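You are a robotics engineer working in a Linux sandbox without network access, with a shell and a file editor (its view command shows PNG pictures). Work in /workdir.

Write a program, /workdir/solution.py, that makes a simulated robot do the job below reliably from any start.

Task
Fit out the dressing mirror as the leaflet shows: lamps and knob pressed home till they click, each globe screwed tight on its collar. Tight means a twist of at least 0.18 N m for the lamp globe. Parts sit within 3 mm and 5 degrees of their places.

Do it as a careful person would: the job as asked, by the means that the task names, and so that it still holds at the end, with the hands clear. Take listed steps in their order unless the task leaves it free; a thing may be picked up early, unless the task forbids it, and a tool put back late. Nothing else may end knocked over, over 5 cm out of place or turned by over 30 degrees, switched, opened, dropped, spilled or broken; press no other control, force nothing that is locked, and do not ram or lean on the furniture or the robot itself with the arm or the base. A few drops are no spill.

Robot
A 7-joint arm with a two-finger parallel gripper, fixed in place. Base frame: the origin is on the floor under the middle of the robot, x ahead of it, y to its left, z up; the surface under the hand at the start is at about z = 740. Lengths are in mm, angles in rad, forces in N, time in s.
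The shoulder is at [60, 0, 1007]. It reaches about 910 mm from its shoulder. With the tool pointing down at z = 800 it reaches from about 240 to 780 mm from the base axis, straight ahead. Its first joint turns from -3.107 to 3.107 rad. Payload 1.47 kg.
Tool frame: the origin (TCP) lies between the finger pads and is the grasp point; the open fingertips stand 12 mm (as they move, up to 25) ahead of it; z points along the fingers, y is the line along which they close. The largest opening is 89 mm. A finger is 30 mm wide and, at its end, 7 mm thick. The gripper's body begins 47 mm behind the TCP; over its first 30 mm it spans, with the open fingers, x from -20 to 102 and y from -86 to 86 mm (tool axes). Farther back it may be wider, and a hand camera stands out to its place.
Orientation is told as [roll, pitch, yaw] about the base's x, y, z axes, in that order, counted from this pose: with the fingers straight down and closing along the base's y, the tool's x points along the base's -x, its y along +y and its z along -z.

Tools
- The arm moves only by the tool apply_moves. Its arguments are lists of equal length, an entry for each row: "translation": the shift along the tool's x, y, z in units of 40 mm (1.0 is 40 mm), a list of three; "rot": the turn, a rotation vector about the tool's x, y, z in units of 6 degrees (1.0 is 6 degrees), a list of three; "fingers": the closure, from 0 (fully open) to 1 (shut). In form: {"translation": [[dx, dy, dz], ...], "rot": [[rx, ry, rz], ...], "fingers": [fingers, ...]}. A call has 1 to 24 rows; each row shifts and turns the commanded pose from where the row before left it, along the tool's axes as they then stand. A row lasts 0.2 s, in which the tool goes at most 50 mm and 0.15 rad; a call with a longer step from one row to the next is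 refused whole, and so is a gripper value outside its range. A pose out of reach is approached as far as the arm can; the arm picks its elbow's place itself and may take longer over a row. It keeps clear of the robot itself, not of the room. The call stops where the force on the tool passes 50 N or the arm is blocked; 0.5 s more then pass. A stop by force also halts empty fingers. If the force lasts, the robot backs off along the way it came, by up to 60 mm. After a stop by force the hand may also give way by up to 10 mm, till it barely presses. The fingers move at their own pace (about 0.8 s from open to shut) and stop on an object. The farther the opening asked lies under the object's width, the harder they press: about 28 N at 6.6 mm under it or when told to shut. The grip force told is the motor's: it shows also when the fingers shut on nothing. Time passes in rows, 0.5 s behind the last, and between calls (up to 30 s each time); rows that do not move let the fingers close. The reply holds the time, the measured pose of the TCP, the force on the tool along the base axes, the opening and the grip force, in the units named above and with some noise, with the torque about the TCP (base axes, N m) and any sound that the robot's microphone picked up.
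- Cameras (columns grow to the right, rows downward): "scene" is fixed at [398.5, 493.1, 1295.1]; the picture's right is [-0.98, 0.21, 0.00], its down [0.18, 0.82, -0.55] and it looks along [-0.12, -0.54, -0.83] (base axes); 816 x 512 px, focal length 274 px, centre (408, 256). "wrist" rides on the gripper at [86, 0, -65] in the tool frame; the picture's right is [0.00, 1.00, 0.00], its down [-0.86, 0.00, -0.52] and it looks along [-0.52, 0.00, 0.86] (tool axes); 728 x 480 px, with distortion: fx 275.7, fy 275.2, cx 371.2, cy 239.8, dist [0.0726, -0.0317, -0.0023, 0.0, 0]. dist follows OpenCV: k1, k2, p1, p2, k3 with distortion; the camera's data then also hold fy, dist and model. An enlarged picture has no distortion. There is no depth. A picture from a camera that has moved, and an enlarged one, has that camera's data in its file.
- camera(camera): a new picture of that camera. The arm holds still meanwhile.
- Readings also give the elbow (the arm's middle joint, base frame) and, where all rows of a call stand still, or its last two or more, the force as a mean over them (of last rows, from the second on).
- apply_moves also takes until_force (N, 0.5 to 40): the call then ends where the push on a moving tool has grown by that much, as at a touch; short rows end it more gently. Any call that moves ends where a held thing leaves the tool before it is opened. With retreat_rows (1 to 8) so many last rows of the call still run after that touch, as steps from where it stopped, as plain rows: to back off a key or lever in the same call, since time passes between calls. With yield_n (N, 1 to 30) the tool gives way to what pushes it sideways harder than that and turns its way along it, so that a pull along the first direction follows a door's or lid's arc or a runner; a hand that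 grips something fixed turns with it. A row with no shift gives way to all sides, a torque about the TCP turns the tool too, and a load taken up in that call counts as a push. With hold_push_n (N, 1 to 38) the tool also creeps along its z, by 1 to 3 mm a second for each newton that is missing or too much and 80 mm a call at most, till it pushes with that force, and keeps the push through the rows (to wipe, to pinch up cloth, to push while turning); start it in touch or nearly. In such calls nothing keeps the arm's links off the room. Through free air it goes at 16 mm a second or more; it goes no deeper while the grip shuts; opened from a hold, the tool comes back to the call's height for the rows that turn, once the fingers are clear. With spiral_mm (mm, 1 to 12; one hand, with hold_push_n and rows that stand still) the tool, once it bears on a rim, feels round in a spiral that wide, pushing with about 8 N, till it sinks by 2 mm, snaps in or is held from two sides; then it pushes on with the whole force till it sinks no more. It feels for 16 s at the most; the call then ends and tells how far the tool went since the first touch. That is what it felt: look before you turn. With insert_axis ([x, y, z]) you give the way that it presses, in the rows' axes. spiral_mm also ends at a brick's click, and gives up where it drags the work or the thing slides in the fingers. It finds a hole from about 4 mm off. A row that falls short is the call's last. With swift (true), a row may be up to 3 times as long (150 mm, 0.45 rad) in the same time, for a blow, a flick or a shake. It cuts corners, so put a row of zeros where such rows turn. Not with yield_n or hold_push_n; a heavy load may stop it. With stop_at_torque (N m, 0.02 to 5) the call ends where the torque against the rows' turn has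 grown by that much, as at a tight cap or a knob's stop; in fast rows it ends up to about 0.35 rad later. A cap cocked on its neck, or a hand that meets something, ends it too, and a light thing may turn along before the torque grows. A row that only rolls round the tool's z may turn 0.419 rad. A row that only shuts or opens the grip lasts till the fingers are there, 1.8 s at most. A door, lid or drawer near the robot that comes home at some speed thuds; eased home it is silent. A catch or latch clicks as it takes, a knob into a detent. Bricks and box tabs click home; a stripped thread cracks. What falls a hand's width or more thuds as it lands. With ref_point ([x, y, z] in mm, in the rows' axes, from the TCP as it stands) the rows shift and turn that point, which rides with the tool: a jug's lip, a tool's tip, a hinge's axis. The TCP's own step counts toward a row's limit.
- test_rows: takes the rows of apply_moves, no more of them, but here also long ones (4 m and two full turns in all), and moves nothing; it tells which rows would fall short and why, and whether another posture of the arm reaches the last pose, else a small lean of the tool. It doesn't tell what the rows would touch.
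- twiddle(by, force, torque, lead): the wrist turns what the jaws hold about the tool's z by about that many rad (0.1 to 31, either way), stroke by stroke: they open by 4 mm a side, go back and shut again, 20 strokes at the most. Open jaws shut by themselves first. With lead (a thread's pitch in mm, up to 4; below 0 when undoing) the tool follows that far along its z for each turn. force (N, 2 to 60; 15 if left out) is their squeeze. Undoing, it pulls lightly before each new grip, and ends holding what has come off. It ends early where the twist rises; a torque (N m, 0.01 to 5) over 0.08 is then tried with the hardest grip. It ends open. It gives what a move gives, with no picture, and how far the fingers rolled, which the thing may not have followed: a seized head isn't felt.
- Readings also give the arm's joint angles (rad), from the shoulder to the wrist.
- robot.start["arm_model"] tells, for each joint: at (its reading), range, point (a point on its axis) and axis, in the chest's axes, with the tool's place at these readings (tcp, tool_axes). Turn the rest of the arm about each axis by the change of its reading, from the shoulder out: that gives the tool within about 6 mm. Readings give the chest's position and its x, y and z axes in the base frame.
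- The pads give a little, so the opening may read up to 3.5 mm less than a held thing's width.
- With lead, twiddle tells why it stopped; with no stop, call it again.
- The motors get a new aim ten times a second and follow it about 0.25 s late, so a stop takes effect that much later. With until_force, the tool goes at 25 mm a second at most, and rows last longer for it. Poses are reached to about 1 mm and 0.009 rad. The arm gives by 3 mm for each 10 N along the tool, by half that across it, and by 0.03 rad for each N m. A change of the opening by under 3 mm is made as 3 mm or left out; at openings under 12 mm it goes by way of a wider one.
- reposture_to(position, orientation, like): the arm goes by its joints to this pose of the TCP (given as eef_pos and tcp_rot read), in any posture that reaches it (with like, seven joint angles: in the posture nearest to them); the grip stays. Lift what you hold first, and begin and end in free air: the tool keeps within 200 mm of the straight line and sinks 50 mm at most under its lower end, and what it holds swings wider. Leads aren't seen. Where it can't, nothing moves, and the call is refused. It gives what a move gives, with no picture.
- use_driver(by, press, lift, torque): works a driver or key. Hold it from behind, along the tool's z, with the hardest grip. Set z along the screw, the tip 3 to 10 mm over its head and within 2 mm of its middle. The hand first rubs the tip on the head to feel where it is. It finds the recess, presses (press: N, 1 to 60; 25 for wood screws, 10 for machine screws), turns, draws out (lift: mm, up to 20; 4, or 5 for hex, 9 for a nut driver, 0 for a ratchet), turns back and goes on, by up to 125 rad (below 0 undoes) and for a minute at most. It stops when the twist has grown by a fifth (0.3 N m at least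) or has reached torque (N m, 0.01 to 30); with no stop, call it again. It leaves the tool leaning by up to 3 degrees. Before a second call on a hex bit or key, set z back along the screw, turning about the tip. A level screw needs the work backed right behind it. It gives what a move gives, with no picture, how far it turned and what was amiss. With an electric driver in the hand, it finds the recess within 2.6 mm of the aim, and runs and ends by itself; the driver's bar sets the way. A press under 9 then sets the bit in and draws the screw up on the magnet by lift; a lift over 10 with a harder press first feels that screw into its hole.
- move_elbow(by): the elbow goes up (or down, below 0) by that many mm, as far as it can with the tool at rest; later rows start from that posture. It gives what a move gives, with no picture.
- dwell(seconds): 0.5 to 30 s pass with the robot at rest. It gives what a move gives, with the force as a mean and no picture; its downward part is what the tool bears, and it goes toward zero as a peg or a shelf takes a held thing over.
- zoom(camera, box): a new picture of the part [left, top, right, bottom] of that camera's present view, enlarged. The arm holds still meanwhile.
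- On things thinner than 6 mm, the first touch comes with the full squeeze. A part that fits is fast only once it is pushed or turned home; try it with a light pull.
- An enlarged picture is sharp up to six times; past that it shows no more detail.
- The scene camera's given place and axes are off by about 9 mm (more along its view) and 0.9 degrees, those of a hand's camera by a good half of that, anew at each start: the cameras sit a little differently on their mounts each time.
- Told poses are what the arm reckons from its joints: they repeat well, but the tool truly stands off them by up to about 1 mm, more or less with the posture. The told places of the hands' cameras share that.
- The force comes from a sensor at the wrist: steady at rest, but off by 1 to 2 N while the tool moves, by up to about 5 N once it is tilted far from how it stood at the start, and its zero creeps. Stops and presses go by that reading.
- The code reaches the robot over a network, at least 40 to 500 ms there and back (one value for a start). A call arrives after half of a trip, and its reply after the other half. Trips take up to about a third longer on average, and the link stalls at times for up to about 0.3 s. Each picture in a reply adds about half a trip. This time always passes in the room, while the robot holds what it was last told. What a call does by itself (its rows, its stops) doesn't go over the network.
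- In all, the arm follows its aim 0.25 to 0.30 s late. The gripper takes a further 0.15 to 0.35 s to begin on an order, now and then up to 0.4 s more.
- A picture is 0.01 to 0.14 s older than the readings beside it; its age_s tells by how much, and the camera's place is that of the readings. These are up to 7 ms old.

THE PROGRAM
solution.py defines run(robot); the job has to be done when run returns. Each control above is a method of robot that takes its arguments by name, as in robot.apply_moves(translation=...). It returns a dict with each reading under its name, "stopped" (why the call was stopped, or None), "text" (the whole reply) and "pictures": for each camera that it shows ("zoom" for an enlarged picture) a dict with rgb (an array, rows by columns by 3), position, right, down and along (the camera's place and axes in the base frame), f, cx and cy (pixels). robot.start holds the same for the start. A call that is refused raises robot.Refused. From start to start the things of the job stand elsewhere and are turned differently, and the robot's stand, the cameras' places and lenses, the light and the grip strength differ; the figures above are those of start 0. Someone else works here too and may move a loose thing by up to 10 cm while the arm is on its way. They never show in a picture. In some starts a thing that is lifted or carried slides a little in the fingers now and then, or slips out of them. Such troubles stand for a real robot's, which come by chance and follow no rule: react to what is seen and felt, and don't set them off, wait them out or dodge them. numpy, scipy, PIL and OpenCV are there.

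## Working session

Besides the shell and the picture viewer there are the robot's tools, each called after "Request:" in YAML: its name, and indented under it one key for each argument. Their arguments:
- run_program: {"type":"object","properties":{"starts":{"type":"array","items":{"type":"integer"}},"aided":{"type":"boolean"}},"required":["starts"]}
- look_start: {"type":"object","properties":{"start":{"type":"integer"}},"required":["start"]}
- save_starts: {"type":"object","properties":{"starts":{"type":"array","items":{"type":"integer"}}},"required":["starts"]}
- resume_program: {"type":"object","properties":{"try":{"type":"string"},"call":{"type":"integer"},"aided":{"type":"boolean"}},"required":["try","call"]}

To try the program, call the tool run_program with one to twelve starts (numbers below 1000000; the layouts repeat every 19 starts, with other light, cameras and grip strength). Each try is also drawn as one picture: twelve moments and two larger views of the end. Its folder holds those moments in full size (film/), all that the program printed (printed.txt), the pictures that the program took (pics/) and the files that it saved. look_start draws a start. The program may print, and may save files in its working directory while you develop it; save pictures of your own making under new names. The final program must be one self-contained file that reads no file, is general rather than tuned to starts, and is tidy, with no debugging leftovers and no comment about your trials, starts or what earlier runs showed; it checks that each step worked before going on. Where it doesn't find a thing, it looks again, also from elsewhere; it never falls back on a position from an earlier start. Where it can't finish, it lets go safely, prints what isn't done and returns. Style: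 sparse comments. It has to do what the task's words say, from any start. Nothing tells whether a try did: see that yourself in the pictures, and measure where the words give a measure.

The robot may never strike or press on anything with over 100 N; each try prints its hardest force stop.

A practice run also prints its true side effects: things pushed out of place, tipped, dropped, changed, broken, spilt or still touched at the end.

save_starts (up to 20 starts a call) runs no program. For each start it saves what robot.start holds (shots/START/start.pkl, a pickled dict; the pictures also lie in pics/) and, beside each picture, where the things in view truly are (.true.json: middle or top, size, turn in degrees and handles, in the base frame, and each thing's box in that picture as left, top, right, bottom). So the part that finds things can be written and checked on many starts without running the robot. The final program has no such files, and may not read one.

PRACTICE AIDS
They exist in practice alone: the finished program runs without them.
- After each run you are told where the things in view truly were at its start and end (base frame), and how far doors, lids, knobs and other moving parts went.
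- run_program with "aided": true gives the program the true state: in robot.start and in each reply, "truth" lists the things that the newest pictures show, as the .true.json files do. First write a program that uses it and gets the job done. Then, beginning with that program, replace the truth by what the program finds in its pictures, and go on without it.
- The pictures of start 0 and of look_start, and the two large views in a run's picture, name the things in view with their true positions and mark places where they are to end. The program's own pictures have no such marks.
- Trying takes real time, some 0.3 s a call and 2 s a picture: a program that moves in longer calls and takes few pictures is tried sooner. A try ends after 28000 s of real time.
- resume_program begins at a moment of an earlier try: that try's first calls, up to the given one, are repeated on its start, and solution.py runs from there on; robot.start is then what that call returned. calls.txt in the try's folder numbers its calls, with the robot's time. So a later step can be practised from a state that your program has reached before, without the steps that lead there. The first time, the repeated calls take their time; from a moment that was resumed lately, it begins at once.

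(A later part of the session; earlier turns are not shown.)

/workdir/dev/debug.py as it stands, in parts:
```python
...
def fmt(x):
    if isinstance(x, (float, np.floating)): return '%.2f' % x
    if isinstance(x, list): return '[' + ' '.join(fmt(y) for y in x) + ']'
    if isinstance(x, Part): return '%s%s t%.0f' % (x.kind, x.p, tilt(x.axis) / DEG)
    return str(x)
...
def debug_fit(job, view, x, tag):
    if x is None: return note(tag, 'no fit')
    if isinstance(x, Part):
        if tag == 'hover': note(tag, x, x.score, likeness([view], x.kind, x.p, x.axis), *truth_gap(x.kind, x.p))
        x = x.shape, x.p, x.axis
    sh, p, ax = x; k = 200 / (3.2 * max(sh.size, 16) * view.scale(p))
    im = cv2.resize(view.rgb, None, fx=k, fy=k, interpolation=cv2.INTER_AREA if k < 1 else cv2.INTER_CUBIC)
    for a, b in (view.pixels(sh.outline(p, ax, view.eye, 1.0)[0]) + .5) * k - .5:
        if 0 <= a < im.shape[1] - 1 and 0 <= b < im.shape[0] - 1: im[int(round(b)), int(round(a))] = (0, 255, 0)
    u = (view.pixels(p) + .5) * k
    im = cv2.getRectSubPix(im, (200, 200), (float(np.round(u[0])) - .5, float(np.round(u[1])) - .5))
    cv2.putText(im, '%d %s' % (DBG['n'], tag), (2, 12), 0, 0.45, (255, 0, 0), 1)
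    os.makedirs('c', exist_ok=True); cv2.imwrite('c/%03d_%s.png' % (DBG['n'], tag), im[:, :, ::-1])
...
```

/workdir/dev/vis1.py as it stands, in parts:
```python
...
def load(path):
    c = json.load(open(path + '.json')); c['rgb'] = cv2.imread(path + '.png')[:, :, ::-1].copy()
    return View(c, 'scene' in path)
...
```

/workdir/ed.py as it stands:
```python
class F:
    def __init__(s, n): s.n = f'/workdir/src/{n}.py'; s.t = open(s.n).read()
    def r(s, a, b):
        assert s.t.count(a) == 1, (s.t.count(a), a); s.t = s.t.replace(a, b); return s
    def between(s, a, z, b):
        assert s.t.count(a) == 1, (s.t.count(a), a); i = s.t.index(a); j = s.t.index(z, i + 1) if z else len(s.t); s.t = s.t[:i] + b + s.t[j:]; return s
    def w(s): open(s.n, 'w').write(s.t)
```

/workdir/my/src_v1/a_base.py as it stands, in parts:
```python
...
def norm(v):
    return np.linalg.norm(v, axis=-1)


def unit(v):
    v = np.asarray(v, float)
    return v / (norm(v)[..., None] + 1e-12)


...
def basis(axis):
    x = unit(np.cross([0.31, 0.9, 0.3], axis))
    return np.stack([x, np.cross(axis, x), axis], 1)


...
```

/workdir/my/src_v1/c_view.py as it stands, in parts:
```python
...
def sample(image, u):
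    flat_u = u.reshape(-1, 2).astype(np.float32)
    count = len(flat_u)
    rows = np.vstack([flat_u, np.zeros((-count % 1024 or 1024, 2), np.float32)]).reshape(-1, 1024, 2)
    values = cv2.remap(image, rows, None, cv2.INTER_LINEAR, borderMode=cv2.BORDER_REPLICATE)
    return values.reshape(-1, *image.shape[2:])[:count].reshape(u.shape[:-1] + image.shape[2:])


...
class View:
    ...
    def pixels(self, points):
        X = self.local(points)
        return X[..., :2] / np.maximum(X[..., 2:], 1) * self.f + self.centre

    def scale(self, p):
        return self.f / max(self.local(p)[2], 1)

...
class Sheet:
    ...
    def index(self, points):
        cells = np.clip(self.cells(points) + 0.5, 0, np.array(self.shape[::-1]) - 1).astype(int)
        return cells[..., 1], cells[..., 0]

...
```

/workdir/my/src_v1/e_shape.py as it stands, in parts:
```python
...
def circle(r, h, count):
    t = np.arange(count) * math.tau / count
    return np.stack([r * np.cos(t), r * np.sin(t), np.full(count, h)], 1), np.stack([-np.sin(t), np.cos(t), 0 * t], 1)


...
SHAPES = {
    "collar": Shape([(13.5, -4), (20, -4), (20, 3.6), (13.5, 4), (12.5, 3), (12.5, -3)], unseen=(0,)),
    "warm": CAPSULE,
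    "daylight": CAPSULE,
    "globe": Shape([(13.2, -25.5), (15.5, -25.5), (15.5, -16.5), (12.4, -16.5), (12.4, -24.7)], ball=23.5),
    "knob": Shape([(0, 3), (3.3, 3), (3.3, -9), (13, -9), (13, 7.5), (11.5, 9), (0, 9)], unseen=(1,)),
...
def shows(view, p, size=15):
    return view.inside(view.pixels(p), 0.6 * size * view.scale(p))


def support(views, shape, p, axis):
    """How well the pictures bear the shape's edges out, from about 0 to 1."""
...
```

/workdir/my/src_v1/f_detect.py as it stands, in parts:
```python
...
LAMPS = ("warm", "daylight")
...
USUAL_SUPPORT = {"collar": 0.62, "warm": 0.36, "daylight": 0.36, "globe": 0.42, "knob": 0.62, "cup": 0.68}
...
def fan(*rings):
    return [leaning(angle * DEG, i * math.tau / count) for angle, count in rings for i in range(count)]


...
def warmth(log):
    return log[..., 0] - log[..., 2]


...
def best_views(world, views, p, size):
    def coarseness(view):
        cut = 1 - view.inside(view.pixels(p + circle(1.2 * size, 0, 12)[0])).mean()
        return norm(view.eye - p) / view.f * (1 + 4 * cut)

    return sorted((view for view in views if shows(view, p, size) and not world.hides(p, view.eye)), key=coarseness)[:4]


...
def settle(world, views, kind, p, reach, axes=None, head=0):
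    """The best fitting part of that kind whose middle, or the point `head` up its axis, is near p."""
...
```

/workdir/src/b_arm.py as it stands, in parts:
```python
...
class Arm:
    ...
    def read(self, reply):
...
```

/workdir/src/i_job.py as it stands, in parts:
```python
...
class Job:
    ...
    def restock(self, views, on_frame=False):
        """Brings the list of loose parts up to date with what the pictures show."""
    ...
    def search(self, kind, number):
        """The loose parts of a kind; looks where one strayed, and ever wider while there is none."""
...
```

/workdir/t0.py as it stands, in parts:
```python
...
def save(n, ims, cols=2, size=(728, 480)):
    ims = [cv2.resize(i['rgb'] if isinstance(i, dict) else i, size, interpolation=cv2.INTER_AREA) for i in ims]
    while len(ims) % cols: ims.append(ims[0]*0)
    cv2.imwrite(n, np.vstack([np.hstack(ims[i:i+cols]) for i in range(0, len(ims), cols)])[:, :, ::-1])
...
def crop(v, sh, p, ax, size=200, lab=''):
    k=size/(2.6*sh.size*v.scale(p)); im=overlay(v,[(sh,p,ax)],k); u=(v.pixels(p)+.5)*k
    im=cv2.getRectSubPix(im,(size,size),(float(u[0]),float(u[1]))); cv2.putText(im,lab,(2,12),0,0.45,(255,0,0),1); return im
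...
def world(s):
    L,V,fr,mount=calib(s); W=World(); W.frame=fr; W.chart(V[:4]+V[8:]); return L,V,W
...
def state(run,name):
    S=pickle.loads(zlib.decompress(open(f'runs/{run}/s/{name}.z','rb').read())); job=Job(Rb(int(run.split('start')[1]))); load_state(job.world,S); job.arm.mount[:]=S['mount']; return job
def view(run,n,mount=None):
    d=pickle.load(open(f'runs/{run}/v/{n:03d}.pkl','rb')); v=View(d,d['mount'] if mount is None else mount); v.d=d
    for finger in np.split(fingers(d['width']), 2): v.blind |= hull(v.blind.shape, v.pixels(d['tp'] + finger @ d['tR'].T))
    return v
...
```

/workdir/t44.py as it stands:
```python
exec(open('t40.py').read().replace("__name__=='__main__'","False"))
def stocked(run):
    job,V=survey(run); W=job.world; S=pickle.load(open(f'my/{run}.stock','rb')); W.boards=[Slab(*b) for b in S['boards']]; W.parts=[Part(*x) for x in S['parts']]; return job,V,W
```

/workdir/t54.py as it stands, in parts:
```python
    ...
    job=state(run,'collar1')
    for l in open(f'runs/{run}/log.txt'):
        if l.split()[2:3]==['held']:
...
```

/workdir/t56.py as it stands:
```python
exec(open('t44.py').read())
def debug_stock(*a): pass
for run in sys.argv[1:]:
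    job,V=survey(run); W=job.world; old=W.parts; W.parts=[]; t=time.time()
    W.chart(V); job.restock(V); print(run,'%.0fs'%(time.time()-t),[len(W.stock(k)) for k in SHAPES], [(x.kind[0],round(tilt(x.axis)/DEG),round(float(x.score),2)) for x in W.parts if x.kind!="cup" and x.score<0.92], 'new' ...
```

View /workdir/my/o.png

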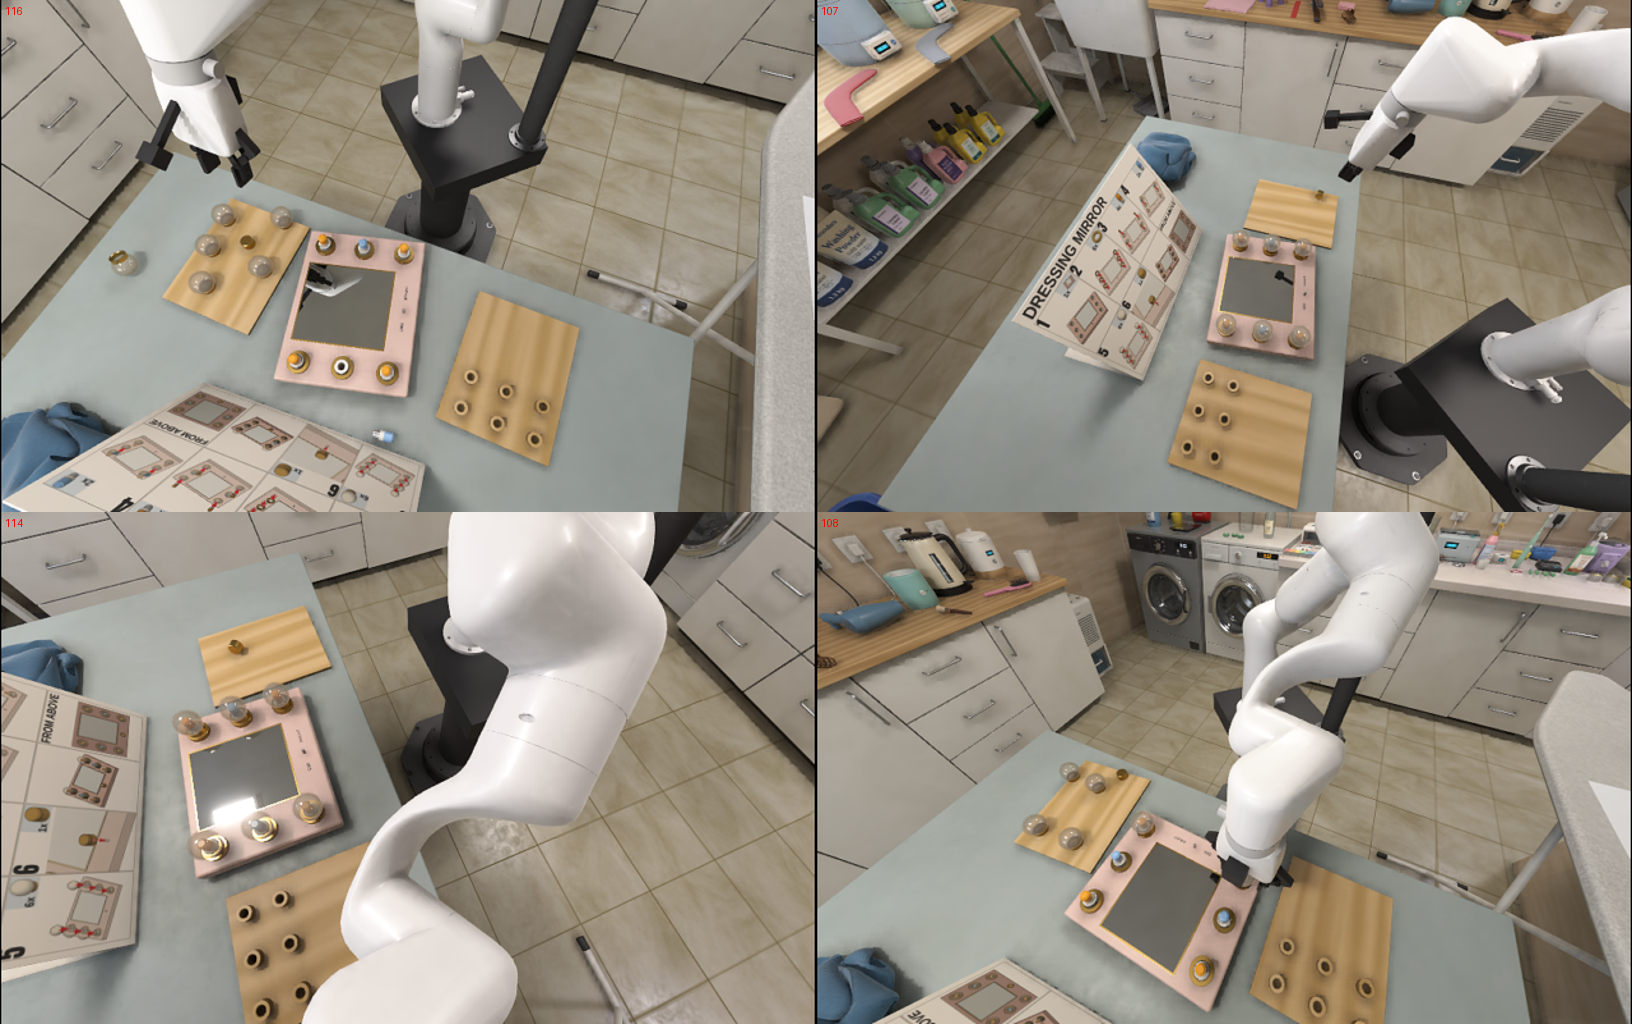

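```bash
cd /workdir && cat src/f_detect.py; sed -n '55,200p' src/e_shape.py
```

```text
# ---------------------------------------------------------------- loose parts

LAMPS = ("warm", "daylight")
CORNERS = np.array([[-1, -1], [1, -1], [1, 1], [-1, 1]])
USUAL_SUPPORT = {"collar": 0.62, "warm": 0.36, "daylight": 0.36, "globe": 0.42, "knob": 0.62, "cup": 0.68}
CREDIBLE = 0.68


def fan(*rings):
    return [leaning(angle * DEG, i * math.tau / count) for angle, count in rings for i in range(count)]


EVERY_WAY = fan(*((angle, max(1, round(30 * math.sin(angle * DEG)))) for angle in range(0, 181, 12)))
LAMP_AXES = fan((0, 1), (90, 24), (65, 12), (115, 12))
AXES = {
    "collar": fan((0, 1), (20, 8), (42, 12), (65, 14), (88, 8)),
    "warm": LAMP_AXES,
    "daylight": LAMP_AXES,
    "globe": fan((0, 1), (20, 6), (78, 24), (100, 22), (121, 20), (140, 15), (159, 10), (180, 1)),
    "knob": fan((0, 1), (22, 6), (90, 16), (180, 1)),
    "cup": [UP],
}


@dataclass(eq=False)
class Part:
    kind: str
    p: np.ndarray
    axis: np.ndarray
    score: float = 1.0
    failed: tuple = ()

    @property
    def shape(self):
        return SHAPES[self.kind]

    @property
    def bottom(self):
        return self.p[2] - self.shape.below(self.axis)

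    def spine(self):
        """Points along its middle, and its thickness round them."""
        if self.kind in LAMPS:
            return self.p + np.linspace(-12, 12, 5)[:, None] * self.axis, 8
        return self.p[None], {"collar": 20, "globe": 24, "knob": 13, "cup": 12}[self.kind]

    def overlaps(self, other):
        (a, ra), (b, rb) = self.spine(), other.spine()
        if "cup" in (self.kind, other.kind) and any(x.kind in LAMPS and tilt(x.axis) < 0.5 for x in (self, other)):
            return False
        return norm(a[:, None] - b).min() < max(ra, rb) + 0.25 * min(ra, rb)


def warmth(log):
    return log[..., 0] - log[..., 2]


def tint(view, p, axis):
    """How much warmer a lamp's head looks than its white band."""
    side = unit(np.cross(axis, view.eye - p))
    front = np.cross(side, axis)
    ring = np.array([front * math.cos(a) + side * math.sin(a) for a in np.linspace(-0.9, 0.9, 7)]) * 8
    head, band = (np.median(warmth(sample(view.log, view.pixels(p + ring + np.array(heights)[:, None, None] * axis))))
                  for heights in ((5, 9, 13, 17), (-4, -2.5, -1)))
    return head - band


def glow(view, p):
    """The share of a ball's rim that looks a little warmer inside than outside, as glass does on the bare table."""
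    across = basis(unit(view.eye - p)).T
    inside, outside = (warmth(sample(view.log, view.pixels(p + circle(r, 0, 24)[0] @ across))) for r in (17, 28))
    return (np.abs(inside - outside - 0.15) < 0.07).mean()


def likeness(views, kind, p, axis):
    """About 1 for a part that is really there."""
    score = support(views, SHAPES[kind], p, axis) / USUAL_SUPPORT[kind]
    if kind == "globe":
        score *= np.clip(max(support(views, BALL, p, axis) / 0.33, glow(views[0], p) / 0.7), 0.3, 1.1)
    if kind in LAMPS:
        share = max(tint(view, p, axis) / (0.7 if kind == "warm" else -0.25) for view in views)
        score *= np.clip(share, 0.3 + 0.5 * (tilt(axis) < 0.3), 1)
    return score


def best_views(world, views, p, size):
    def coarseness(view):
        cut = 1 - view.inside(view.pixels(p + circle(1.2 * size, 0, 12)[0])).mean()
        return norm(view.eye - p) / view.f * (1 + 4 * cut)

    return sorted((view for view in views if shows(view, p, size) and not world.hides(p, view.eye)), key=coarseness)[:4]


def guess_poses(view, shape, p, axes, reach, count, head=0):
    """Rough poses near p: one with the first axis, and the likeliest with the others."""
    def ranked(axes):
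        found = [(score, q, axis) for axis in axes for score, q in scan(view, shape, p - head * axis, axis, reach)]
        return sorted(found, key=lambda guess: -guess[0])

    finer = [ranked(fan((0, 1), (5.5, 6)) @ basis(axis).T)[0] for _, _, axis in ranked(axes[1:])[:2 * count]]
    guesses = ranked(axes[:1])[:1] + sorted(finer, key=lambda guess: -guess[0])[:count]
    return [(view.eye + unit(q - view.eye) * norm(p - view.eye), axis) for _, q, axis in guesses]


def fit_part(world, views, lead, kind, p, axis):
    """Fits a part, first in the leading picture, and scores it by its looks and by how well it is borne."""
    shape, free = SHAPES[kind], kind != "cup"
    p, axis = fit([lead], shape, p, axis, free, 1, (2.5, 1.5, 1))
    levels = world.levels(p, shape.size)
    p = max((lead.ground(lead.pixels(p), level + shape.below(axis)) for level in levels),
            key=lambda q: support(views, shape, q, axis))
    part = Part(kind, *fit(views, shape, p, axis, free, 1, (2, 1.5, 1, 0.7, 0.5, 0.4)))
    if kind == "collar" and part.axis[2] < 0:
        part.axis = -part.axis
    skin = shape.skin(part.p, part.axis, 23)
    sunk = (world.ground(skin, -2) - skin[:, 2]).max()
    afloat = min(abs(part.bottom - level) for level in levels)
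    part.score = likeness(views, kind, part.p, part.axis) - 0.06 * max(max(sunk, afloat) - 3, 0)
    return part


def settle(world, views, kind, p, reach, axes=None, head=0):
    """The best fitting part of that kind whose middle, or the point `head` up its axis, is near p."""
    views, fits = best_views(world, views, p, SHAPES[kind].size), []
    for lead in views[:3 if kind in LAMPS else 1]:
        guesses = guess_poses(lead, SHAPES[kind], p, axes or AXES[kind], reach, 3 if kind in LAMPS + ("globe",) else 2, head)
        fits += [fit_part(world, views, lead, kind, *guess) for guess in guesses]
        if any(part.score > 0.85 for part in fits):
            break
    return max(fits, key=lambda part: part.score, default=None)


def resettle(world, views, part):
    """A known part as the pictures show it now."""
    found = settle(world, views, part.kind, part.p, 5, [part.axis])
    if found and found.score < 0.95:
        other = settle(world, views, part.kind, part.p, 5, EVERY_WAY if part.kind == "globe" else None)
        if other and other.score > found.score + 0.1:
            return other
    return found


def hints(world, view, allowed):
    """Places in one picture that are worth a closer fit: (strength, kind, place)."""
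    found = []
    for u in grid(np.arange(60, view.size[0], 121), np.arange(60, view.size[1], 120)):
        spots = [p for p in view.ground(u + 50 * CORNERS, BOARD) if allowed(p)]
        if spots:
            level = max(np.median(world.ground(np.array(spots))), BOARD - 2)
            for kind, shape, rise in (("collar", SHAPES["collar"], 4), ("globe", SHAPES["globe"], 25.5),
                                      ("globe", BALL, 20), ("knob", SHAPES["knob"], 9), ("cup", SHAPES["cup"], 16)):
                p = view.ground(u, level + rise)
                found += [(score / USUAL_SUPPORT[kind], kind, q)
                          for score, q in scan(view, shape, p, UP, 64 / view.scale(p), 0.2)]
    shade = warmth(view.log - world.white)
    glassy = cv2.medianBlur((np.abs(blur(shade, 1.5) - 0.1) < 0.055).astype(np.uint8), 11) > 0
    orange = cv2.morphologyEx(shade, cv2.MORPH_CLOSE, disc(3)) > 0.92
    for kind, mask, size in (("warm", shade > 1.05, 9), ("warm", orange, 9), ("daylight", shade < -0.25, 9), ("globe", glassy, 23)):
        depth = cv2.distanceTransform((mask & (view.blind == 0)).astype(np.uint8), cv2.DIST_L2, 5)
        for row, column in np.argwhere((depth == cv2.dilate(depth, np.ones((15, 15)))) & (depth > 2.5)):
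            level = world.ground(view.ground([column, row], 756))
            p = view.ground([column, row], level + size)
            if (0.55 if kind == "globe" else 0.28) < depth[row, column] / view.scale(p) / size < 1.2:
                found.append((0.5 + view.log[row, column].max() / 50, kind, p))
    return found


def find_parts(world, views, allowed, known=()):
    """The known parts, and others that the pictures show where `allowed` holds, likeliest first."""
    tried, parts = [(part.kind, part.p) for part in world.fitted_parts()], list(known)
    for _, kind, p in sorted((h for view in views for h in hints(world, view, allowed)), key=lambda h: -h[0]):
        if not allowed(p) or any(k == kind and norm(q - p) < 6 for k, q in tried):
            continue
        if any(x.score > 0.9 and norm(x.spine()[0] - p).min() < 0.8 * x.spine()[1]
               and x.shape.size >= SHAPES[kind].size - 4 for x in parts):
            continue
        tried.append((kind, p))
        part = settle(world, views, kind, p, 9, head=10 * (kind in LAMPS))
        if part and part.score > CREDIBLE and not world.mimics(part):
            parts.append(part)
    kept = []
    for part in sorted(parts, key=lambda x: -x.score - 0.1 * (x in known) + 0.25 * (x.kind == "knob")):
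        if not any(part.overlaps(other) for other in kept):
            kept.append(part)
    return kept



CAPSULE = Shape([(0, -18.5), (5, -18.5), (6, -17.5), (6, -6.5), (8, -6.5), (8, 1.5), (8, 15.5), (5, 18.5), (0, 18.5)])
SHAPES = {
    "collar": Shape([(13.5, -4), (20, -4), (20, 3.6), (13.5, 4), (12.5, 3), (12.5, -3)], unseen=(0,)),
    "warm": CAPSULE,
    "daylight": CAPSULE,
    "globe": Shape([(13.2, -25.5), (15.5, -25.5), (15.5, -16.5), (12.4, -16.5), (12.4, -24.7)], ball=23.5),
    "knob": Shape([(0, 3), (3.3, 3), (3.3, -9), (13, -9), (13, 7.5), (11.5, 9), (0, 9)], unseen=(1,)),
    "cup": Shape([(6.5, -14), (12, -14), (12, 0), (6.5, 0)], unseen=(0,)),
}
BALL = Shape([(0, 0)], ball=23.5)
RING = Shape([(0, -4), (20, -4), (20, 3.6), (0, 3.6)])
SOCKET = Shape([(6.35, -10), (12, -10), (12, -1.2), (10.8, 0), (7.35, 0), (6.35, -1)], unseen=(0, 1))
LIT_SOCKET = Shape([(0, -10), (12, -10), (12, -1.2), (10.8, 0), (8, 0), (8, 8), (8, 22), (5, 25), (0, 25)], unseen=(1,))
SPINDLE = Shape([(0, -12), (3, -12), (3, -1), (2, 0), (0, 0)], unseen=(1,))


def trace(view, shape, p, axis, pace=2.0):
    """A shape's edges: their points in space, their pixels and their normals in the picture."""
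    P, T = shape.outline(p, axis, view.eye, pace)
    u = view.pixels(P)
    return P, u, unit(view.pixels(P + 0.1 * T) - u)[:, ::-1] * [1, -1]


def evenly(n):
    """Doubled-angle normals, weighted so that every edge direction counts alike."""
    doubled = np.stack([n[:, 0] ** 2 - n[:, 1] ** 2, 2 * n[:, 0] * n[:, 1]], 1)
    weight = 1 / (np.exp(3 * (doubled @ doubled.T - 1)).sum(1) + 1)
    return doubled * weight[:, None] / max(weight.sum(), 1e-9)


def shows(view, p, size=15):
    return view.inside(view.pixels(p), 0.6 * size * view.scale(p))


def support(views, shape, p, axis):
    """How well the pictures bear the shape's edges out, from about 0 to 1."""
    total, count = 0.0, 5
    for view in views:
        _, u, n = trace(view, shape, p, axis)
        shrink = max(1, round(view.scale(p) / 2.2))
        ok = view.inside(u)
        u = (u[ok] + 0.5) / shrink - 0.5 + grid([-0.6, 0, 0.6], [-0.6, 0, 0.6])[:, None]
        total += ok.sum() * (sample(view.field(shrink), u) * evenly(n[ok])).sum((1, 2)).max()
        count += 0.5 * (ok.sum() + len(ok))
    return total / count


def scan(view, shape, p, axis, reach, least=None):
    """Slides the shape over the picture near p: the best (score, place), or all peaks over `least`."""
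    _, u, n = trace(view, shape, p, axis, 1.6)
    shrink = max(1, round(view.scale(p) / 1.3))
    u = (u + 0.5) / shrink - 0.5
    span = math.ceil(reach * view.scale(p) / shrink)
    corner = np.floor(u.min(0)).astype(int) - 2
    size = np.ceil(u.max(0)).astype(int) - corner + 3
    if size.max() > 250:
        return []
    stamp = np.zeros((size[1], size[0], 2), np.float32)
    np.add.at(stamp, tuple(np.round(u - corner).astype(int).T[::-1]), evenly(n))
    shift = np.float32([[1, 0, span - corner[0]], [0, 1, span - corner[1]]])
    window = cv2.warpAffine(view.field(shrink), shift, tuple(map(int, size + 2 * span)), flags=cv2.INTER_NEAREST)
    score = blur(cv2.matchTemplate(window, stamp, cv2.TM_CCORR), 0.7)
    peaks = (score == cv2.dilate(score, np.ones((13, 13)))) & (score >= (score.max() if least is None else least))
    return [(score[i, j], view.ground(view.pixels(p) + (np.array([j, i]) - span) * shrink, p[2]))
            for i, j in np.argwhere(peaks)[:12]]


def edges(view, u, n, reach):
    """The distance along each normal to the likeliest edge, and its weight."""
    steps = np.arange(-math.ceil(2 * reach) - 2, math.ceil(2 * reach) + 3) / 2
    line = u[:, None] + steps[:, None] * n[:, None]
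    strip = sum(sample(view.log, line + k * n[:, None, ::-1] * [1, -1]) for k in (-1, 0, 1)) / 3
    slope, steps = norm(strip[:, 2:] - strip[:, :-2]), steps[2:-2]
    before, here, after = slope[:, :-2], slope[:, 1:-1], slope[:, 2:]
    merit = np.sqrt(here) * (here >= before) * (here > after) * np.exp(-(steps / reach) ** 2)
    best = np.arange(len(u)), merit.argmax(1)
    offset = steps[best[1]] + (before - after)[best] / np.minimum(4 * (before - 2 * here + after)[best], -1e-6)
    weight = np.minimum(here[best] / 0.06, 1) * (merit[best] > 0.1) * view.inside(u)
    return np.where(weight > 0, offset, 0), weight


def fit(views, shape, p, axis, free_tilt=False, height=0.02, reaches=(2.5, 2, 1.2, 0.8, 0.5, 0.4)):
    """Pulls a shape onto the edges in the pictures; `height` is the stiffness that keeps its z."""
    z = p[2]
    for reach in reaches:
        H = np.diag([1e-3, 1e-3, height, *[1.0 if free_tilt else 1e9] * 3])
        g = np.r_[0, 0, height * (z - p[2]), 0, 0, 0]
        for view in views:
            P, u, n = trace(view, shape, p, axis, 1.2)
            scale = view.scale(p)
            offset, weight = edges(view, u, n, max(reach * scale, 1.2))
            shift = np.stack([((view.pixels(P + d) - u) * n).sum(1) for d in np.eye(3) / 10], 1) * 10 / scale
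            J = np.hstack([shift, np.cross(P - p, shift)])
            weight = weight * min(scale / 4, 1) ** 2 / (1 + (offset / max(0.5 * reach * scale, 0.7)) ** 2)
            H += J.T @ (J * weight[:, None])
            g += J.T @ (weight * offset / scale)
        step = np.linalg.solve(H, g)
        step /= max(1, norm(step[:3]) / 3, norm(step[3:]) / 0.2)
        p, axis = p + step[:3], turn(step[3:]) @ axis
    return p, axis
```

```bash
cd /workdir && cat > t64.py <<'E'
from t0 import *
rows=[];ims=[]
for s in (100,101,102,103,107,110,112,113,114,115):
    run=f'051_start{s}'; log=open(f'runs/{run}/log.txt').read()
    n0=int(log[:log.index('STOP test')].split('#')[-1]); job=state(run,'knob6'); W=job.world
    seen={}
    for f in sorted(glob.glob(f'runs/{run}/v/*.pkl'))[n0:]:
        d=pickle.load(open(f,'rb'))
        for t in d['truth']:
            if 'knob' in t['name'] and not d['held'] and 'frame' not in t['name']:
                seen.setdefault(tuple(np.round(t['centre'])),[t,[]])[1].append(int(f[-7:-4]))
    print(s,n0,[(k,v[0].get('tilt'),len(v[1])) for k,v in seen.items()][:6])
print(d['truth'][:1],[t['name'] for t in d['truth']])
E
python3 t64.py | cut -c1-600
```

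```text
100 106 []
101 117 []
102 128 []
103 120 []
107 120 []
110 125 []
112 116 []
113 106 []
114 122 []
115 117 []
[{'name': 'mirror frame', 'centre': [598.0, 63.0, 763.0], 'size': [300.0, 240.0, 46.0], 'yaw': -83.0, 'tilt': 0, 'foot_top_z': [740.0, 786.0]}] ['mirror frame', 'lamp collar', 'lamp collar', 'lamp collar', 'lamp collar', 'lamp collar', 'lamp collar', 'warm lamp capsule', 'lamp globe', 'daylight lamp capsule', 'lamp globe', 'warm lamp capsule', 'lamp globe', 'warm lamp capsule', 'lamp globe', 'daylight lamp capsule']
```

```bash
cd /workdir && for s in 112 115 101 100 102 103 110 113; do echo == $s; sed -n '/STOP test/,$p' runs/051_start$s/log.txt | grep -E "hover|gone knob|stock|lay " | cut -c1-120 | tail -9 | awk '{$1="";print}' | tr '\n' ';' | cut -c1-760; echo; done; cat > t64.py <<'E'
from t0 import *
cases=[(114,[142],(556.8,-140,761)),(107,[123,124],(653,87,761)),(107,[123],(653,87,761)),(107,[124],(653,87,761)),(107,range(135,146),(653,87,761)),(101,[150,151],(526,239,753)),(101,range(153,164),(526,239,753)),(101,[134],(441,45,753))]
ims=[]
for s,ns,p in cases:
    run=f'051_start{s}'; job=state(run,'knob6'); W=job.world; V=[view(run,n) for n in ns]; p=np.array(p,float)
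    a=settle(W,V,'knob',p,9); b=settle(W,V,'knob',p,9,fan((0,1),(90,72)))
    if a is None: print(s,ns,None); continue
    print(s,ns,fmt(a),round(a.score,2),fmt(b),round(b.score,2),b.axis,[round(support([v],b.shape,b.p,b.axis)/.62,2) for v in best_views(W,V,p,15)])
    v=best_views(W,V,p,15)[0]
    ims+=[crop(v,a.shape,a.p,a.axis,200,'%d %.2f'%(s,a.score)),crop(v,b.shape,b.p,b.axis,200,'%.2f'%b.score),crop(v,b.shape,b.p+[0,0,0],b.axis,200)*0+cv2.resize(cv2.getRectSubPix(v.rgb,(int(40*v.scale(b.p)),)*2,tuple(map(float,v.pixels(b.p)))),(200,200),interpolation=cv2.INTER_CUBIC)]
save('my/o.png',ims,6,(240,240))
E
python3 t64.py
```

```text
== 112
 #141 stock + knob(514,264,753 t85 0.87) knob(-72,809,753 t95 0.81) knob(0,883,753 t98 0.74) knob(12,460,753 t91 0.7; #143 hover knob[515.2 265.4 752.7] t86 0.84 0.91; #144 lay False [ 0.7 -0.1 -1.2] knob[550.7 177.8 760.1] t90 4.00; #145 gone knob [550.7 177.8 760.1] 0.66; #147 stock + knob(548,176,761 t85 0.68) -; #148 gone knob [ 12.5 460.3 753.2] 0.43; #152 hover knob[550. 177.7 761.1] t86 0.81 1.08; #153 lay False [-0.7 -0.1 -1. ] knob[559.3 167.9 756.3] t0 60.63; #155 hover knob[558. 168.4 756.1] t0 1.23 1.17;

== 115
 #184 gone knob [ 752.8 -556.1 753.1] 0.18; #200 stock + knob(592,-4,780 t85 0.86) knob(753,-555,753 t89 0.75) -; #202 hover knob[591.4 -4.6 781. ] t86 0.75 1.00; #207 stock + knob(548,-226,761 t91 0.85) -; #209 hover knob[ 548.7 -226.6 760.5] t90 0.96 1.18; #210 lay False [ 0.1 -0.1 -1. ] knob[ 538.1 -222.1 760.3] t90 0.00; #212 hover knob[ 539.4 -222.9 761.1] t90 0.95 1.01; #213 lay False [ 0. -0.3 0.4] knob[ 530. -238.3 758. ] t0 53.11; #215 hover knob[ 530.4 -240. 756.7] t0 1.20 1.16;

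== 101
 #194 gone knob [453.9 32.1 753.4] 0.40; #196 stock + knob(526,239,753 t86 0.70) -; #208 gone knob [526.8 239.9 753.5] 0.58; #208 stock + knob(442,43,753 t84 0.79) -; #210 hover knob[433.7 40.4 753.4] t23 0.36 0.71; #211 hover knob[430. 37.8 754.2] t34 0.17 0.35; #223 gone knob [433.7 40.4 753.4] 0.30; #232 stock + globe(-99,566,763 t123 0.76) knob(527,240,753 t86 0.94) knob(386,365,781 t82 0.69) -; #234 hover knob[527.2 240.7 753.3] t86 0.86 0.91;

== 100
 #110 stock + knob(439,-85,777 t0 1.06) -; #112 hover knob[439.2 -85.1 776.9] t0 1.06 1.12;

== 102
 #132 stock + knob(517,330,777 t3 1.20) -; #134 hover knob[517.8 331.3 777. ] t0 0.83 0.47;

== 103
 #124 stock + knob(560,177,761 t85 0.99) -; #126 hover knob[560.2 177.3 760.9] t86 1.02 1.14; #127 lay False [ 0.2 0.4 -0.6] knob[596.3 156.4 760.7] t90 -4.50; #129 hover knob[595.9 156.1 760.9] t86 1.00 1.13; #130 lay False [ 0.3 -0.1 -0.8] knob[596.2 155.9 756.6] t0 61.46; #132 hover knob[597.1 155.4 757. ] t0 1.16 1.19;

== 110
 #129 gone knob [432. 109.1 753.7] 0.23; #129 stock + knob(493,280,750 t178 1.07) -; #131 hover knob[492.4 279.5 748.8] t180 0.88 0.94; #132 lay False [ 1. 0.3 -0.1] knob[569. 182.3 761.2] t90 55.00; #134 hover knob[567.8 181.2 761. ] t86 0.96 1.09; #135 lay True [-0.4 -0.5 -0.2] knob[567.6 181.5 757.2] t0 60.27; #137 hover knob[568.2 180.6 756.2] t0 1.16 1.03;

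== 113
 #110 stock + knob(431,296,777 t2 1.12) -; #112 hover knob[431.2 296.7 776.9] t1 1.12 0.96;

114 [142] knob[ 553.22 -143.19  759.44] t11 0.45 knob[ 558.46 -142.91  761.27] t88 0.93 [0.52 0.85 0.04] [np.float64(0.93)]
107 [123, 124] knob[653.68  87.04 760.96] t85 0.69 knob[653.67  87.04 761.02] t85 0.68 [0.8  0.59 0.1 ] [np.float64(0.88), np.float64(0.46)]
107 [123] knob[652.69  88.37 761.64] t85 0.87 knob[652.67  88.38 761.67] t85 0.87 [0.8  0.59 0.09] [np.float64(0.87)]
107 [124] knob[652.89  87.02 761.56] t85 0.87 knob[652.84  87.01 761.63] t85 0.87 [0.8  0.6  0.09] [np.float64(0.87)]
107 range(135, 146) knob[652.18  85.92 757.61] t10 0.56 knob[653.67  86.93 760.8 ] t86 0.67 [0.81 0.59 0.07] [np.float64(0.58), np.float64(0.59), np.float64(0.76), np.float64(0.56)]
101 [150, 151] knob[526.82 239.43 753.52] t86 0.7 knob[525.63 240.54 754.13] t82 -0.29 [0.63 0.76 0.15] [np.float64(0.71)]
101 range(153, 164) knob[528.66 243.76 753.55] t96 -0.67 knob[528.61 243.83 753.53] t96 -0.65 [-0.7 -0.7 -0.1] [np.float64(0.69), np.float64(0.28), np.float64(0.25)]
101 [134] knob[439.09  36.88 753.53] t94 0.58 knob[439.95  36.07 753.52] t87 0.53 [ 0.7  -0.71  0.05] [np.float64(0.53)]
```

View /workdir/my/o.png

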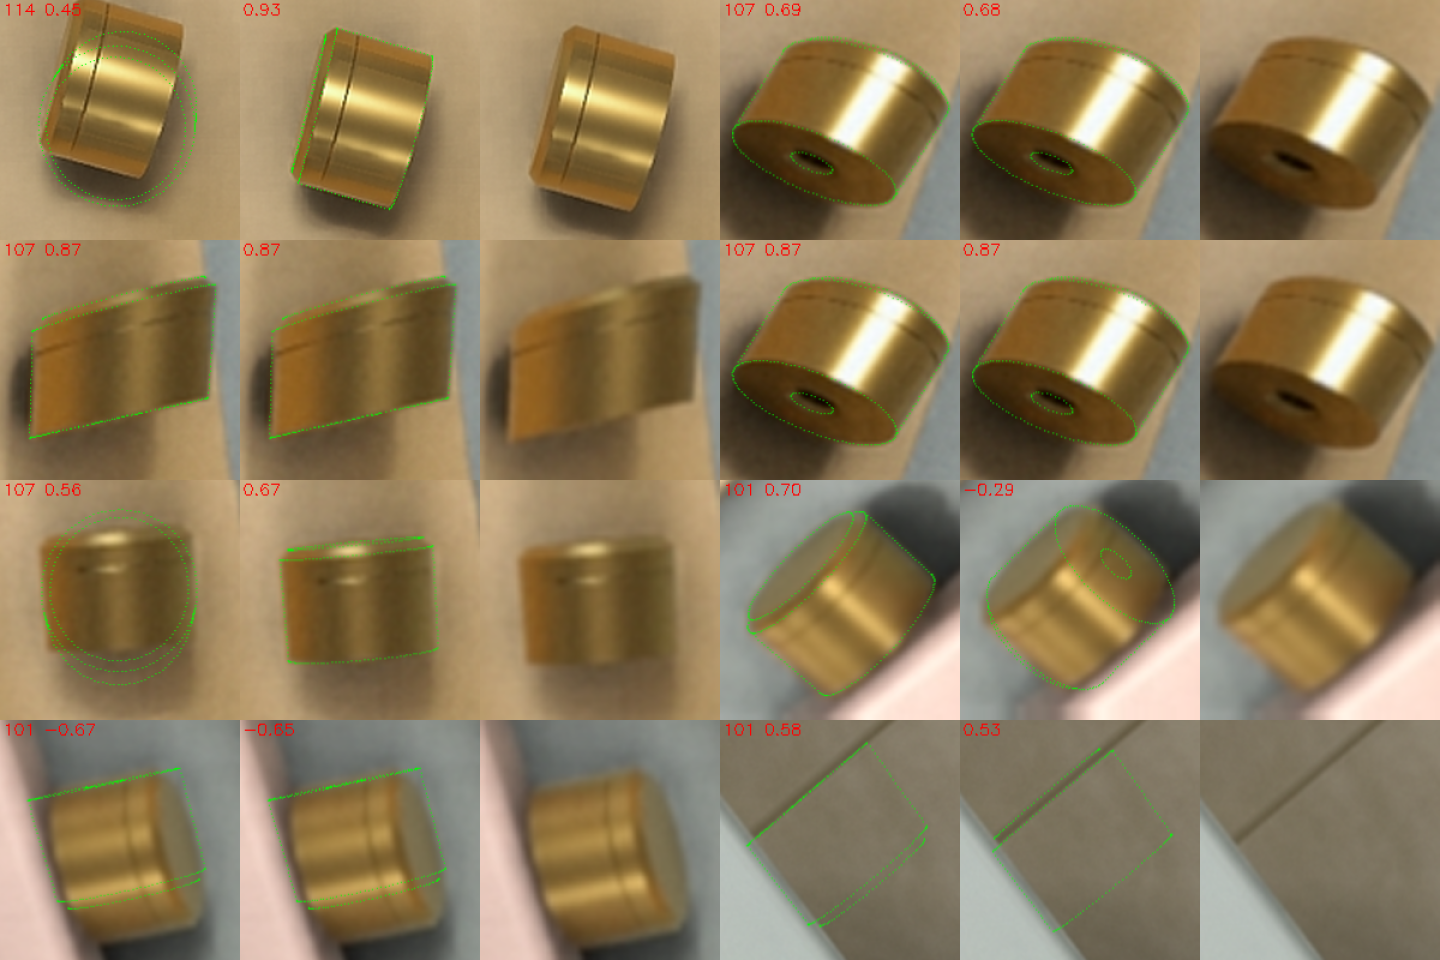

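```bash
cd /workdir && cat > t65.py <<'E'
from t0 import *
import re
def feats(W,v,p):
    across=basis(unit(v.eye-p)).T
    pts=np.vstack([circle(r,0,n)[0] for r,n in ((3,6),(5.5,10),(8,16))])@across
    c=sample(v.log,v.pixels(p+pts))-W.white; o=sample(v.log,v.pixels(p+circle(21,0,24)[0]@across))-W.white
    return np.r_[np.percentile(warmth(c),[25,50,75]),np.median(c[:,1]-c[:,2]),np.median(c[:,0]-c[:,1]),np.median(warmth(o))]
T,Fk=[],[]
for f in sorted(glob.glob('runs/0[45]*/log.txt')):
    run=f.split('/')[1]
    if not glob.glob(f'runs/{run}/v/*') or not os.path.exists(f'runs/{run}/s/knob6.z'): continue
    W=state(run,'knob6').world; L=open(f).read().splitlines()
    true=[]
    for i,l in enumerate(L):
        m=re.search(r'#(\d+) grasp knob \[(.*?)\] ([\d.]+)',l)
        if m and any('shut 2' in x for x in L[i:i+3]):
            p=np.array(m[2].split(),float); true.append(p)
            for n in (int(m[1]),int(m[1])-1,int(m[1])-2):
                v=view(run,n)
                if shows(v,p) and not v.d['held']: T.append(np.r_[feats(W,v,p),float(m[3]),n-int(m[1])])
    for l in L:
        if 'stock +' not in l: continue
        n=int(re.search(r'#(\d+)',l)[1])
        for m in re.finditer(r'knob\((-?\d+),(-?\d+),(\d+) t(\d+) ([\d.]+)\)',l):
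            p=np.array(m.groups()[:3],float)
            if any(norm(p-q)<10 for q in true): continue
            V=best_views(W,[view(run,k) for k in range(max(n-10,1),n+1)],p,15)
            if V: Fk.append(np.r_[feats(W,V[0],p),float(m[5]),p,int(run.split('start')[1])])
T,Fk=np.array(T),np.array(Fk); print(len(T),len(Fk))
print('true',np.percentile(T[:,:6],[0,3,10,50,100],axis=0)); print(T[np.argsort(T[:,1])[:8]])
print('false',np.percentile(Fk[:,:6],[0,50,80,100],axis=0)); print(Fk[np.argsort(-Fk[:,1])[:22]])
E
python3 t65.py
```

```text
119 56
true [[-0.08 -0.08 -0.05 -0.04 -0.04 -0.08]
 [-0.07 -0.05  0.23 -0.03 -0.03 -0.06]
 [ 0.14  0.25  0.52  0.27  0.05 -0.05]
 [ 0.63  0.64  0.65  0.47  0.17  0.34]
 [ 1.02  1.08  1.08  0.75  0.32  0.43]]
[[ -0.08  -0.08   0.25  -0.04  -0.04  -0.05   0.35   0.  ]
 [ -0.07  -0.07   0.24  -0.04  -0.02  -0.05   0.2    0.  ]
 [ -0.08  -0.06   0.6   -0.03  -0.03  -0.05 179.97  -2.  ]
 [ -0.07  -0.06  -0.05  -0.04  -0.03   0.29   0.33  -2.  ]
 [ -0.06  -0.05   0.07  -0.01  -0.03   0.33   0.27   0.  ]
 [ -0.05  -0.04   0.39  -0.02  -0.01   0.32   0.45   0.  ]
 [ -0.07  -0.02   0.32   0.01  -0.03   0.33   0.2    0.  ]
 [ -0.04   0.03   0.11   0.03  -0.02  -0.02 179.76  -2.  ]]
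false [[-0.04 -0.03 -0.03 -0.03 -0.01 -0.02]
 [ 0.1   0.11  0.12  0.08  0.03  0.1 ]
 [ 0.12  0.13  0.15  0.1   0.04  0.11]
 [ 0.37  0.42  0.45  0.27  0.15  0.35]]
[[   0.37    0.42    0.45    0.27    0.15    0.35    0.68  653.     87.    760.    107.  ]
 [   0.15    0.16    0.17    0.12    0.04    0.12    0.71  297.    292.    753.     62.  ]
 [   0.14    0.14    0.16    0.11    0.04   -0.01    0.77  -11.    875.    753.     36.  ]
 [   0.13    0.14    0.15    0.1     0.04    0.12    0.78  453.     32.    753.    101.  ]
 [   0.13    0.14    0.16    0.11    0.03    0.13    0.75  753.   -555.    753.    115.  ]
 [   0.13    0.14    0.16    0.11    0.03    0.13    0.71  755.   -554.    753.    115.  ]
 [   0.03    0.14    0.17    0.1     0.04    0.11    0.71  526.    774.    753.    114.  ]
 [   0.13    0.14    0.15    0.1     0.04    0.11    0.8   454.     32.    753.    101.  ]
 [   0.13    0.14    0.15    0.1     0.04    0.11    0.77  453.     32.    753.    101.  ]
 [   0.13    0.14    0.15    0.1     0.04    0.12    0.69  454.     31.    753.    101.  ]
 [   0.13    0.14    0.15    0.1     0.03    0.12    0.8   453.     32.    753.    101.  ]
 [   0.03    0.13    0.17    0.1     0.04    0.12    0.7   526.    774.    753.    114.  ]
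 [   0.04    0.13    0.17    0.09    0.04    0.11    0.77  527.    773.    753.    114.  ]
 [   0.12    0.13    0.15    0.1     0.03    0.12    0.71  295.   -195.    753.    100.  ]
 [   0.12    0.13    0.14    0.09    0.04    0.      0.82  -72.    813.    753.     36.  ]
 [   0.12    0.13    0.13    0.09    0.04   -0.02    0.81  -72.    809.    753.    112.  ]
 [   0.12    0.13    0.14    0.09    0.04   -0.      0.84  -72.    813.    753.     36.  ]
 [   0.03    0.13    0.17    0.09    0.04    0.12    0.69  527.    774.    753.    114.  ]
 [   0.11    0.13    0.13    0.1     0.03   -0.01    0.79    0.    886.    753.     36.  ]
 [   0.11    0.13    0.15    0.09    0.03    0.11    0.69  441.     45.    753.    101.  ]
 [   0.12    0.12    0.13    0.09    0.03    0.11    0.76  562.    774.    753.    114.  ]
 [   0.12    0.12    0.13    0.09    0.03    0.1     0.7   561.    774.    753.    114.  ]]
```

```bash
cd /workdir && python3 - <<'E'
from ed import F
F('f_detect').r('''    "knob": fan((0, 1), (22, 6), (90, 16), (180, 1)),''','''    "knob": fan((0, 1), (22, 6), (87, 36), (180, 1)),''').r('''def likeness(views, kind, p, axis):
    """About 1 for a part that is really there."""
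    score = support(views, SHAPES[kind], p, axis) / USUAL_SUPPORT[kind]
''','''def brass(view, p, white):
    """How warm the colour is round p."""
    across = basis(unit(view.eye - p)).T
    patch = np.vstack([circle(r, 0, 2 * r)[0] for r in (3, 6, 8)]) @ across
    return np.median(warmth(sample(view.log, view.pixels(p + patch)) - white))


def likeness(world, views, kind, p, axis):
    """About 1 for a part that is really there."""
    score = support(views, SHAPES[kind], p, axis) / USUAL_SUPPORT[kind]
    if kind == "knob" and abs(axis[2]) < 0.7:
        score *= np.clip(max(brass(view, p, world.white) for view in views) / 0.33, 0.5, 1.25)
''').r('likeness(views, kind, part.p, part.axis)','likeness(world, views, kind, part.p, part.axis)').r('3 if kind in LAMPS + ("globe",) else 2, head)','2 if kind in ("collar", "cup") else 3, head)').w()
F('i_job').r('likeness(views[-1:], part.kind','likeness(world, views[-1:], part.kind').w()
E
sed -i 's/likeness(\[view\]/likeness(job.world, [view]/' dev/debug.py
cat > t66.py <<'E'
from t0 import *
def debug_stock(*a): pass
cases=[(114,[142]),(114,[143,144]),(114,range(147,157)),(114,range(159,166)),(107,[123,124]),(107,range(127,137)),(107,range(139,146)),(101,[120,121]),(101,range(124,134)),(101,[150,151]),(101,range(154,164)),(112,[145]),(112,range(131,142)),(115,range(190,201)),(110,[128,129]),(103,[123,124])]
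for s,ns in cases[int(sys.argv[1])::2]:
    run=f'051_start{s}'; job=state(run,'knob6'); W=job.world; W.parts=[x for x in W.parts if x.kind=='cup']; t=time.time()
    job.restock([view(run,n) for n in ns],True)
    print(s,ns,[fmt(x)+' %.2f'%x.score for x in W.parts if x.kind!='cup'],'%.0fs'%(time.time()-t),flush=True)
E
(OMP_NUM_THREADS=1 python3 t66.py 0 > my/k1.txt & OMP_NUM_THREADS=1 python3 t66.py 1 > my/k2.txt; wait); cat my/k1.txt my/k2.txt | sort | cut -c1-230; cat t56.py
```

```text
Still running in the background as job /tmp/bash_jobs.1000/6cf26a06e5e9 (pid 12056).
```

```bash
cd /workdir; ls /tmp/bash_jobs.1000/6cf26a06e5e9; cat /tmp/bash_jobs.1000/6cf26a06e5e9/{stdout,stderr} | cut -c1-240; echo ---; cat my/k1.txt my/k2.txt | sort | cut -c1-230; ps aux | grep t66 | head -3; grep -c brass src/f_detect.py
```

```text
pid
rc
stderr
stdout
waiter
101 [120, 121] [] 41s
101 [150, 151] [] 10s
101 range(124, 134) [] 217s
101 range(154, 164) [] 222s
103 [123, 124] ['knob[560.07 177.44 761.22] t86 1.24'] 54s
107 [123, 124] ['knob[653.68  87.03 761.  ] t84 0.86'] 27s
107 range(127, 137) ['knob[652.91  86.41 760.71] t97 0.92'] 190s
107 range(139, 146) ['knob[653.62  86.97 761.52] t87 0.76'] 36s
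110 [128, 129] ['knob[493.03 280.3  750.07] t179 1.07'] 36s
112 [145] ['knob[548.92 176.09 761.47] t86 0.82'] 1s
112 range(131, 142) ['knob[514.5  265.16 753.13] t86 0.98'] 151s
114 [142] ['knob[ 558.36 -143.08  761.38] t92 0.92'] 2s
114 [143, 144] ['knob[ 558.48 -142.63  761.13] t85 1.03'] 22s
114 range(147, 157) ['knob[ 558.57 -142.47  760.61] t85 1.06'] 153s
114 range(159, 166) ['globe[333.83 676.47 763.52] t123 0.80'] 38s
115 range(190, 201) ['knob[592.35  -4.07 780.81] t86 1.08', 'globe[337.46 582.31 763.49] t83 0.69'] 226s
stock + cup(580,455,761 t0 0.96) globe(333,676,763 t123 0.80) - cup[580.8  455.7  761.77] t0
stock + knob(493,280,750 t178 1.07) -
stock + knob(514,265,753 t85 0.98) -
stock + knob(548,176,761 t86 0.82) -
stock + knob(558,-142,760 t85 1.06) -
stock + knob(558,-142,761 t85 1.03) -
stock + knob(558,-143,761 t92 0.92) -
stock + knob(560,177,761 t85 1.24) -
stock + knob(592,-4,780 t85 1.08) globe(337,582,763 t82 0.69) -
stock + knob(652,86,760 t97 0.92) -
stock + knob(653,86,761 t86 0.76) -
stock + knob(653,87,761 t84 0.86) -
exec(open('t44.py').read())
def debug_stock(*a): pass
for run in sys.argv[1:]:
    job,V=survey(run); W=job.world; old=W.parts; W.parts=[]; t=time.time()
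    W.chart(V); job.restock(V); print(run,'%.0fs'%(time.time()-t),[len(W.stock(k)) for k in SHAPES], [(x.kind[0],round(tilt(x.axis)/DEG),round(float(x.score),2)) for x in W.parts if x.kind!="cup" and x.score<0.92], 'new',[(x.kind,x.p.round(
---
101 [120, 121] [] 41s
101 [150, 151] [] 10s
101 range(124, 134) [] 217s
101 range(154, 164) [] 222s
103 [123, 124] ['knob[560.07 177.44 761.22] t86 1.24'] 54s
107 [123, 124] ['knob[653.68  87.03 761.  ] t84 0.86'] 27s
107 range(127, 137) ['knob[652.91  86.41 760.71] t97 0.92'] 190s
107 range(139, 146) ['knob[653.62  86.97 761.52] t87 0.76'] 36s
110 [128, 129] ['knob[493.03 280.3  750.07] t179 1.07'] 36s
112 [145] ['knob[548.92 176.09 761.47] t86 0.82'] 1s
112 range(131, 142) ['knob[514.5  265.16 753.13] t86 0.98'] 151s
114 [142] ['knob[ 558.36 -143.08  761.38] t92 0.92'] 2s
114 [143, 144] ['knob[ 558.48 -142.63  761.13] t85 1.03'] 22s
114 range(147, 157) ['knob[ 558.57 -142.47  760.61] t85 1.06'] 153s
114 range(159, 166) ['globe[333.83 676.47 763.52] t123 0.80'] 38s
115 range(190, 201) ['knob[592.35  -4.07 780.81] t86 1.08', 'globe[337.46 582.31 763.49] t83 0.69'] 226s
stock + cup(580,455,761 t0 0.96) globe(333,676,763 t123 0.80) - cup[580.8  455.7  761.77] t0
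stock + knob(493,280,750 t178 1.07) -
stock + knob(514,265,753 t85 0.98) -
stock + knob(548,176,761 t86 0.82) -
stock + knob(558,-142,760 t85 1.06) -
stock + knob(558,-142,761 t85 1.03) -
stock + knob(558,-143,761 t92 0.92) -
stock + knob(560,177,761 t85 1.24) -
stock + knob(592,-4,780 t85 1.08) globe(337,582,763 t82 0.69) -
stock + knob(652,86,760 t97 0.92) -
stock + knob(653,86,761 t86 0.76) -
stock + knob(653,87,761 t84 0.86) -
agent    12210  0.0  0.0   4320  2612 ?        S    12:46   0:00 grep t66
2
```

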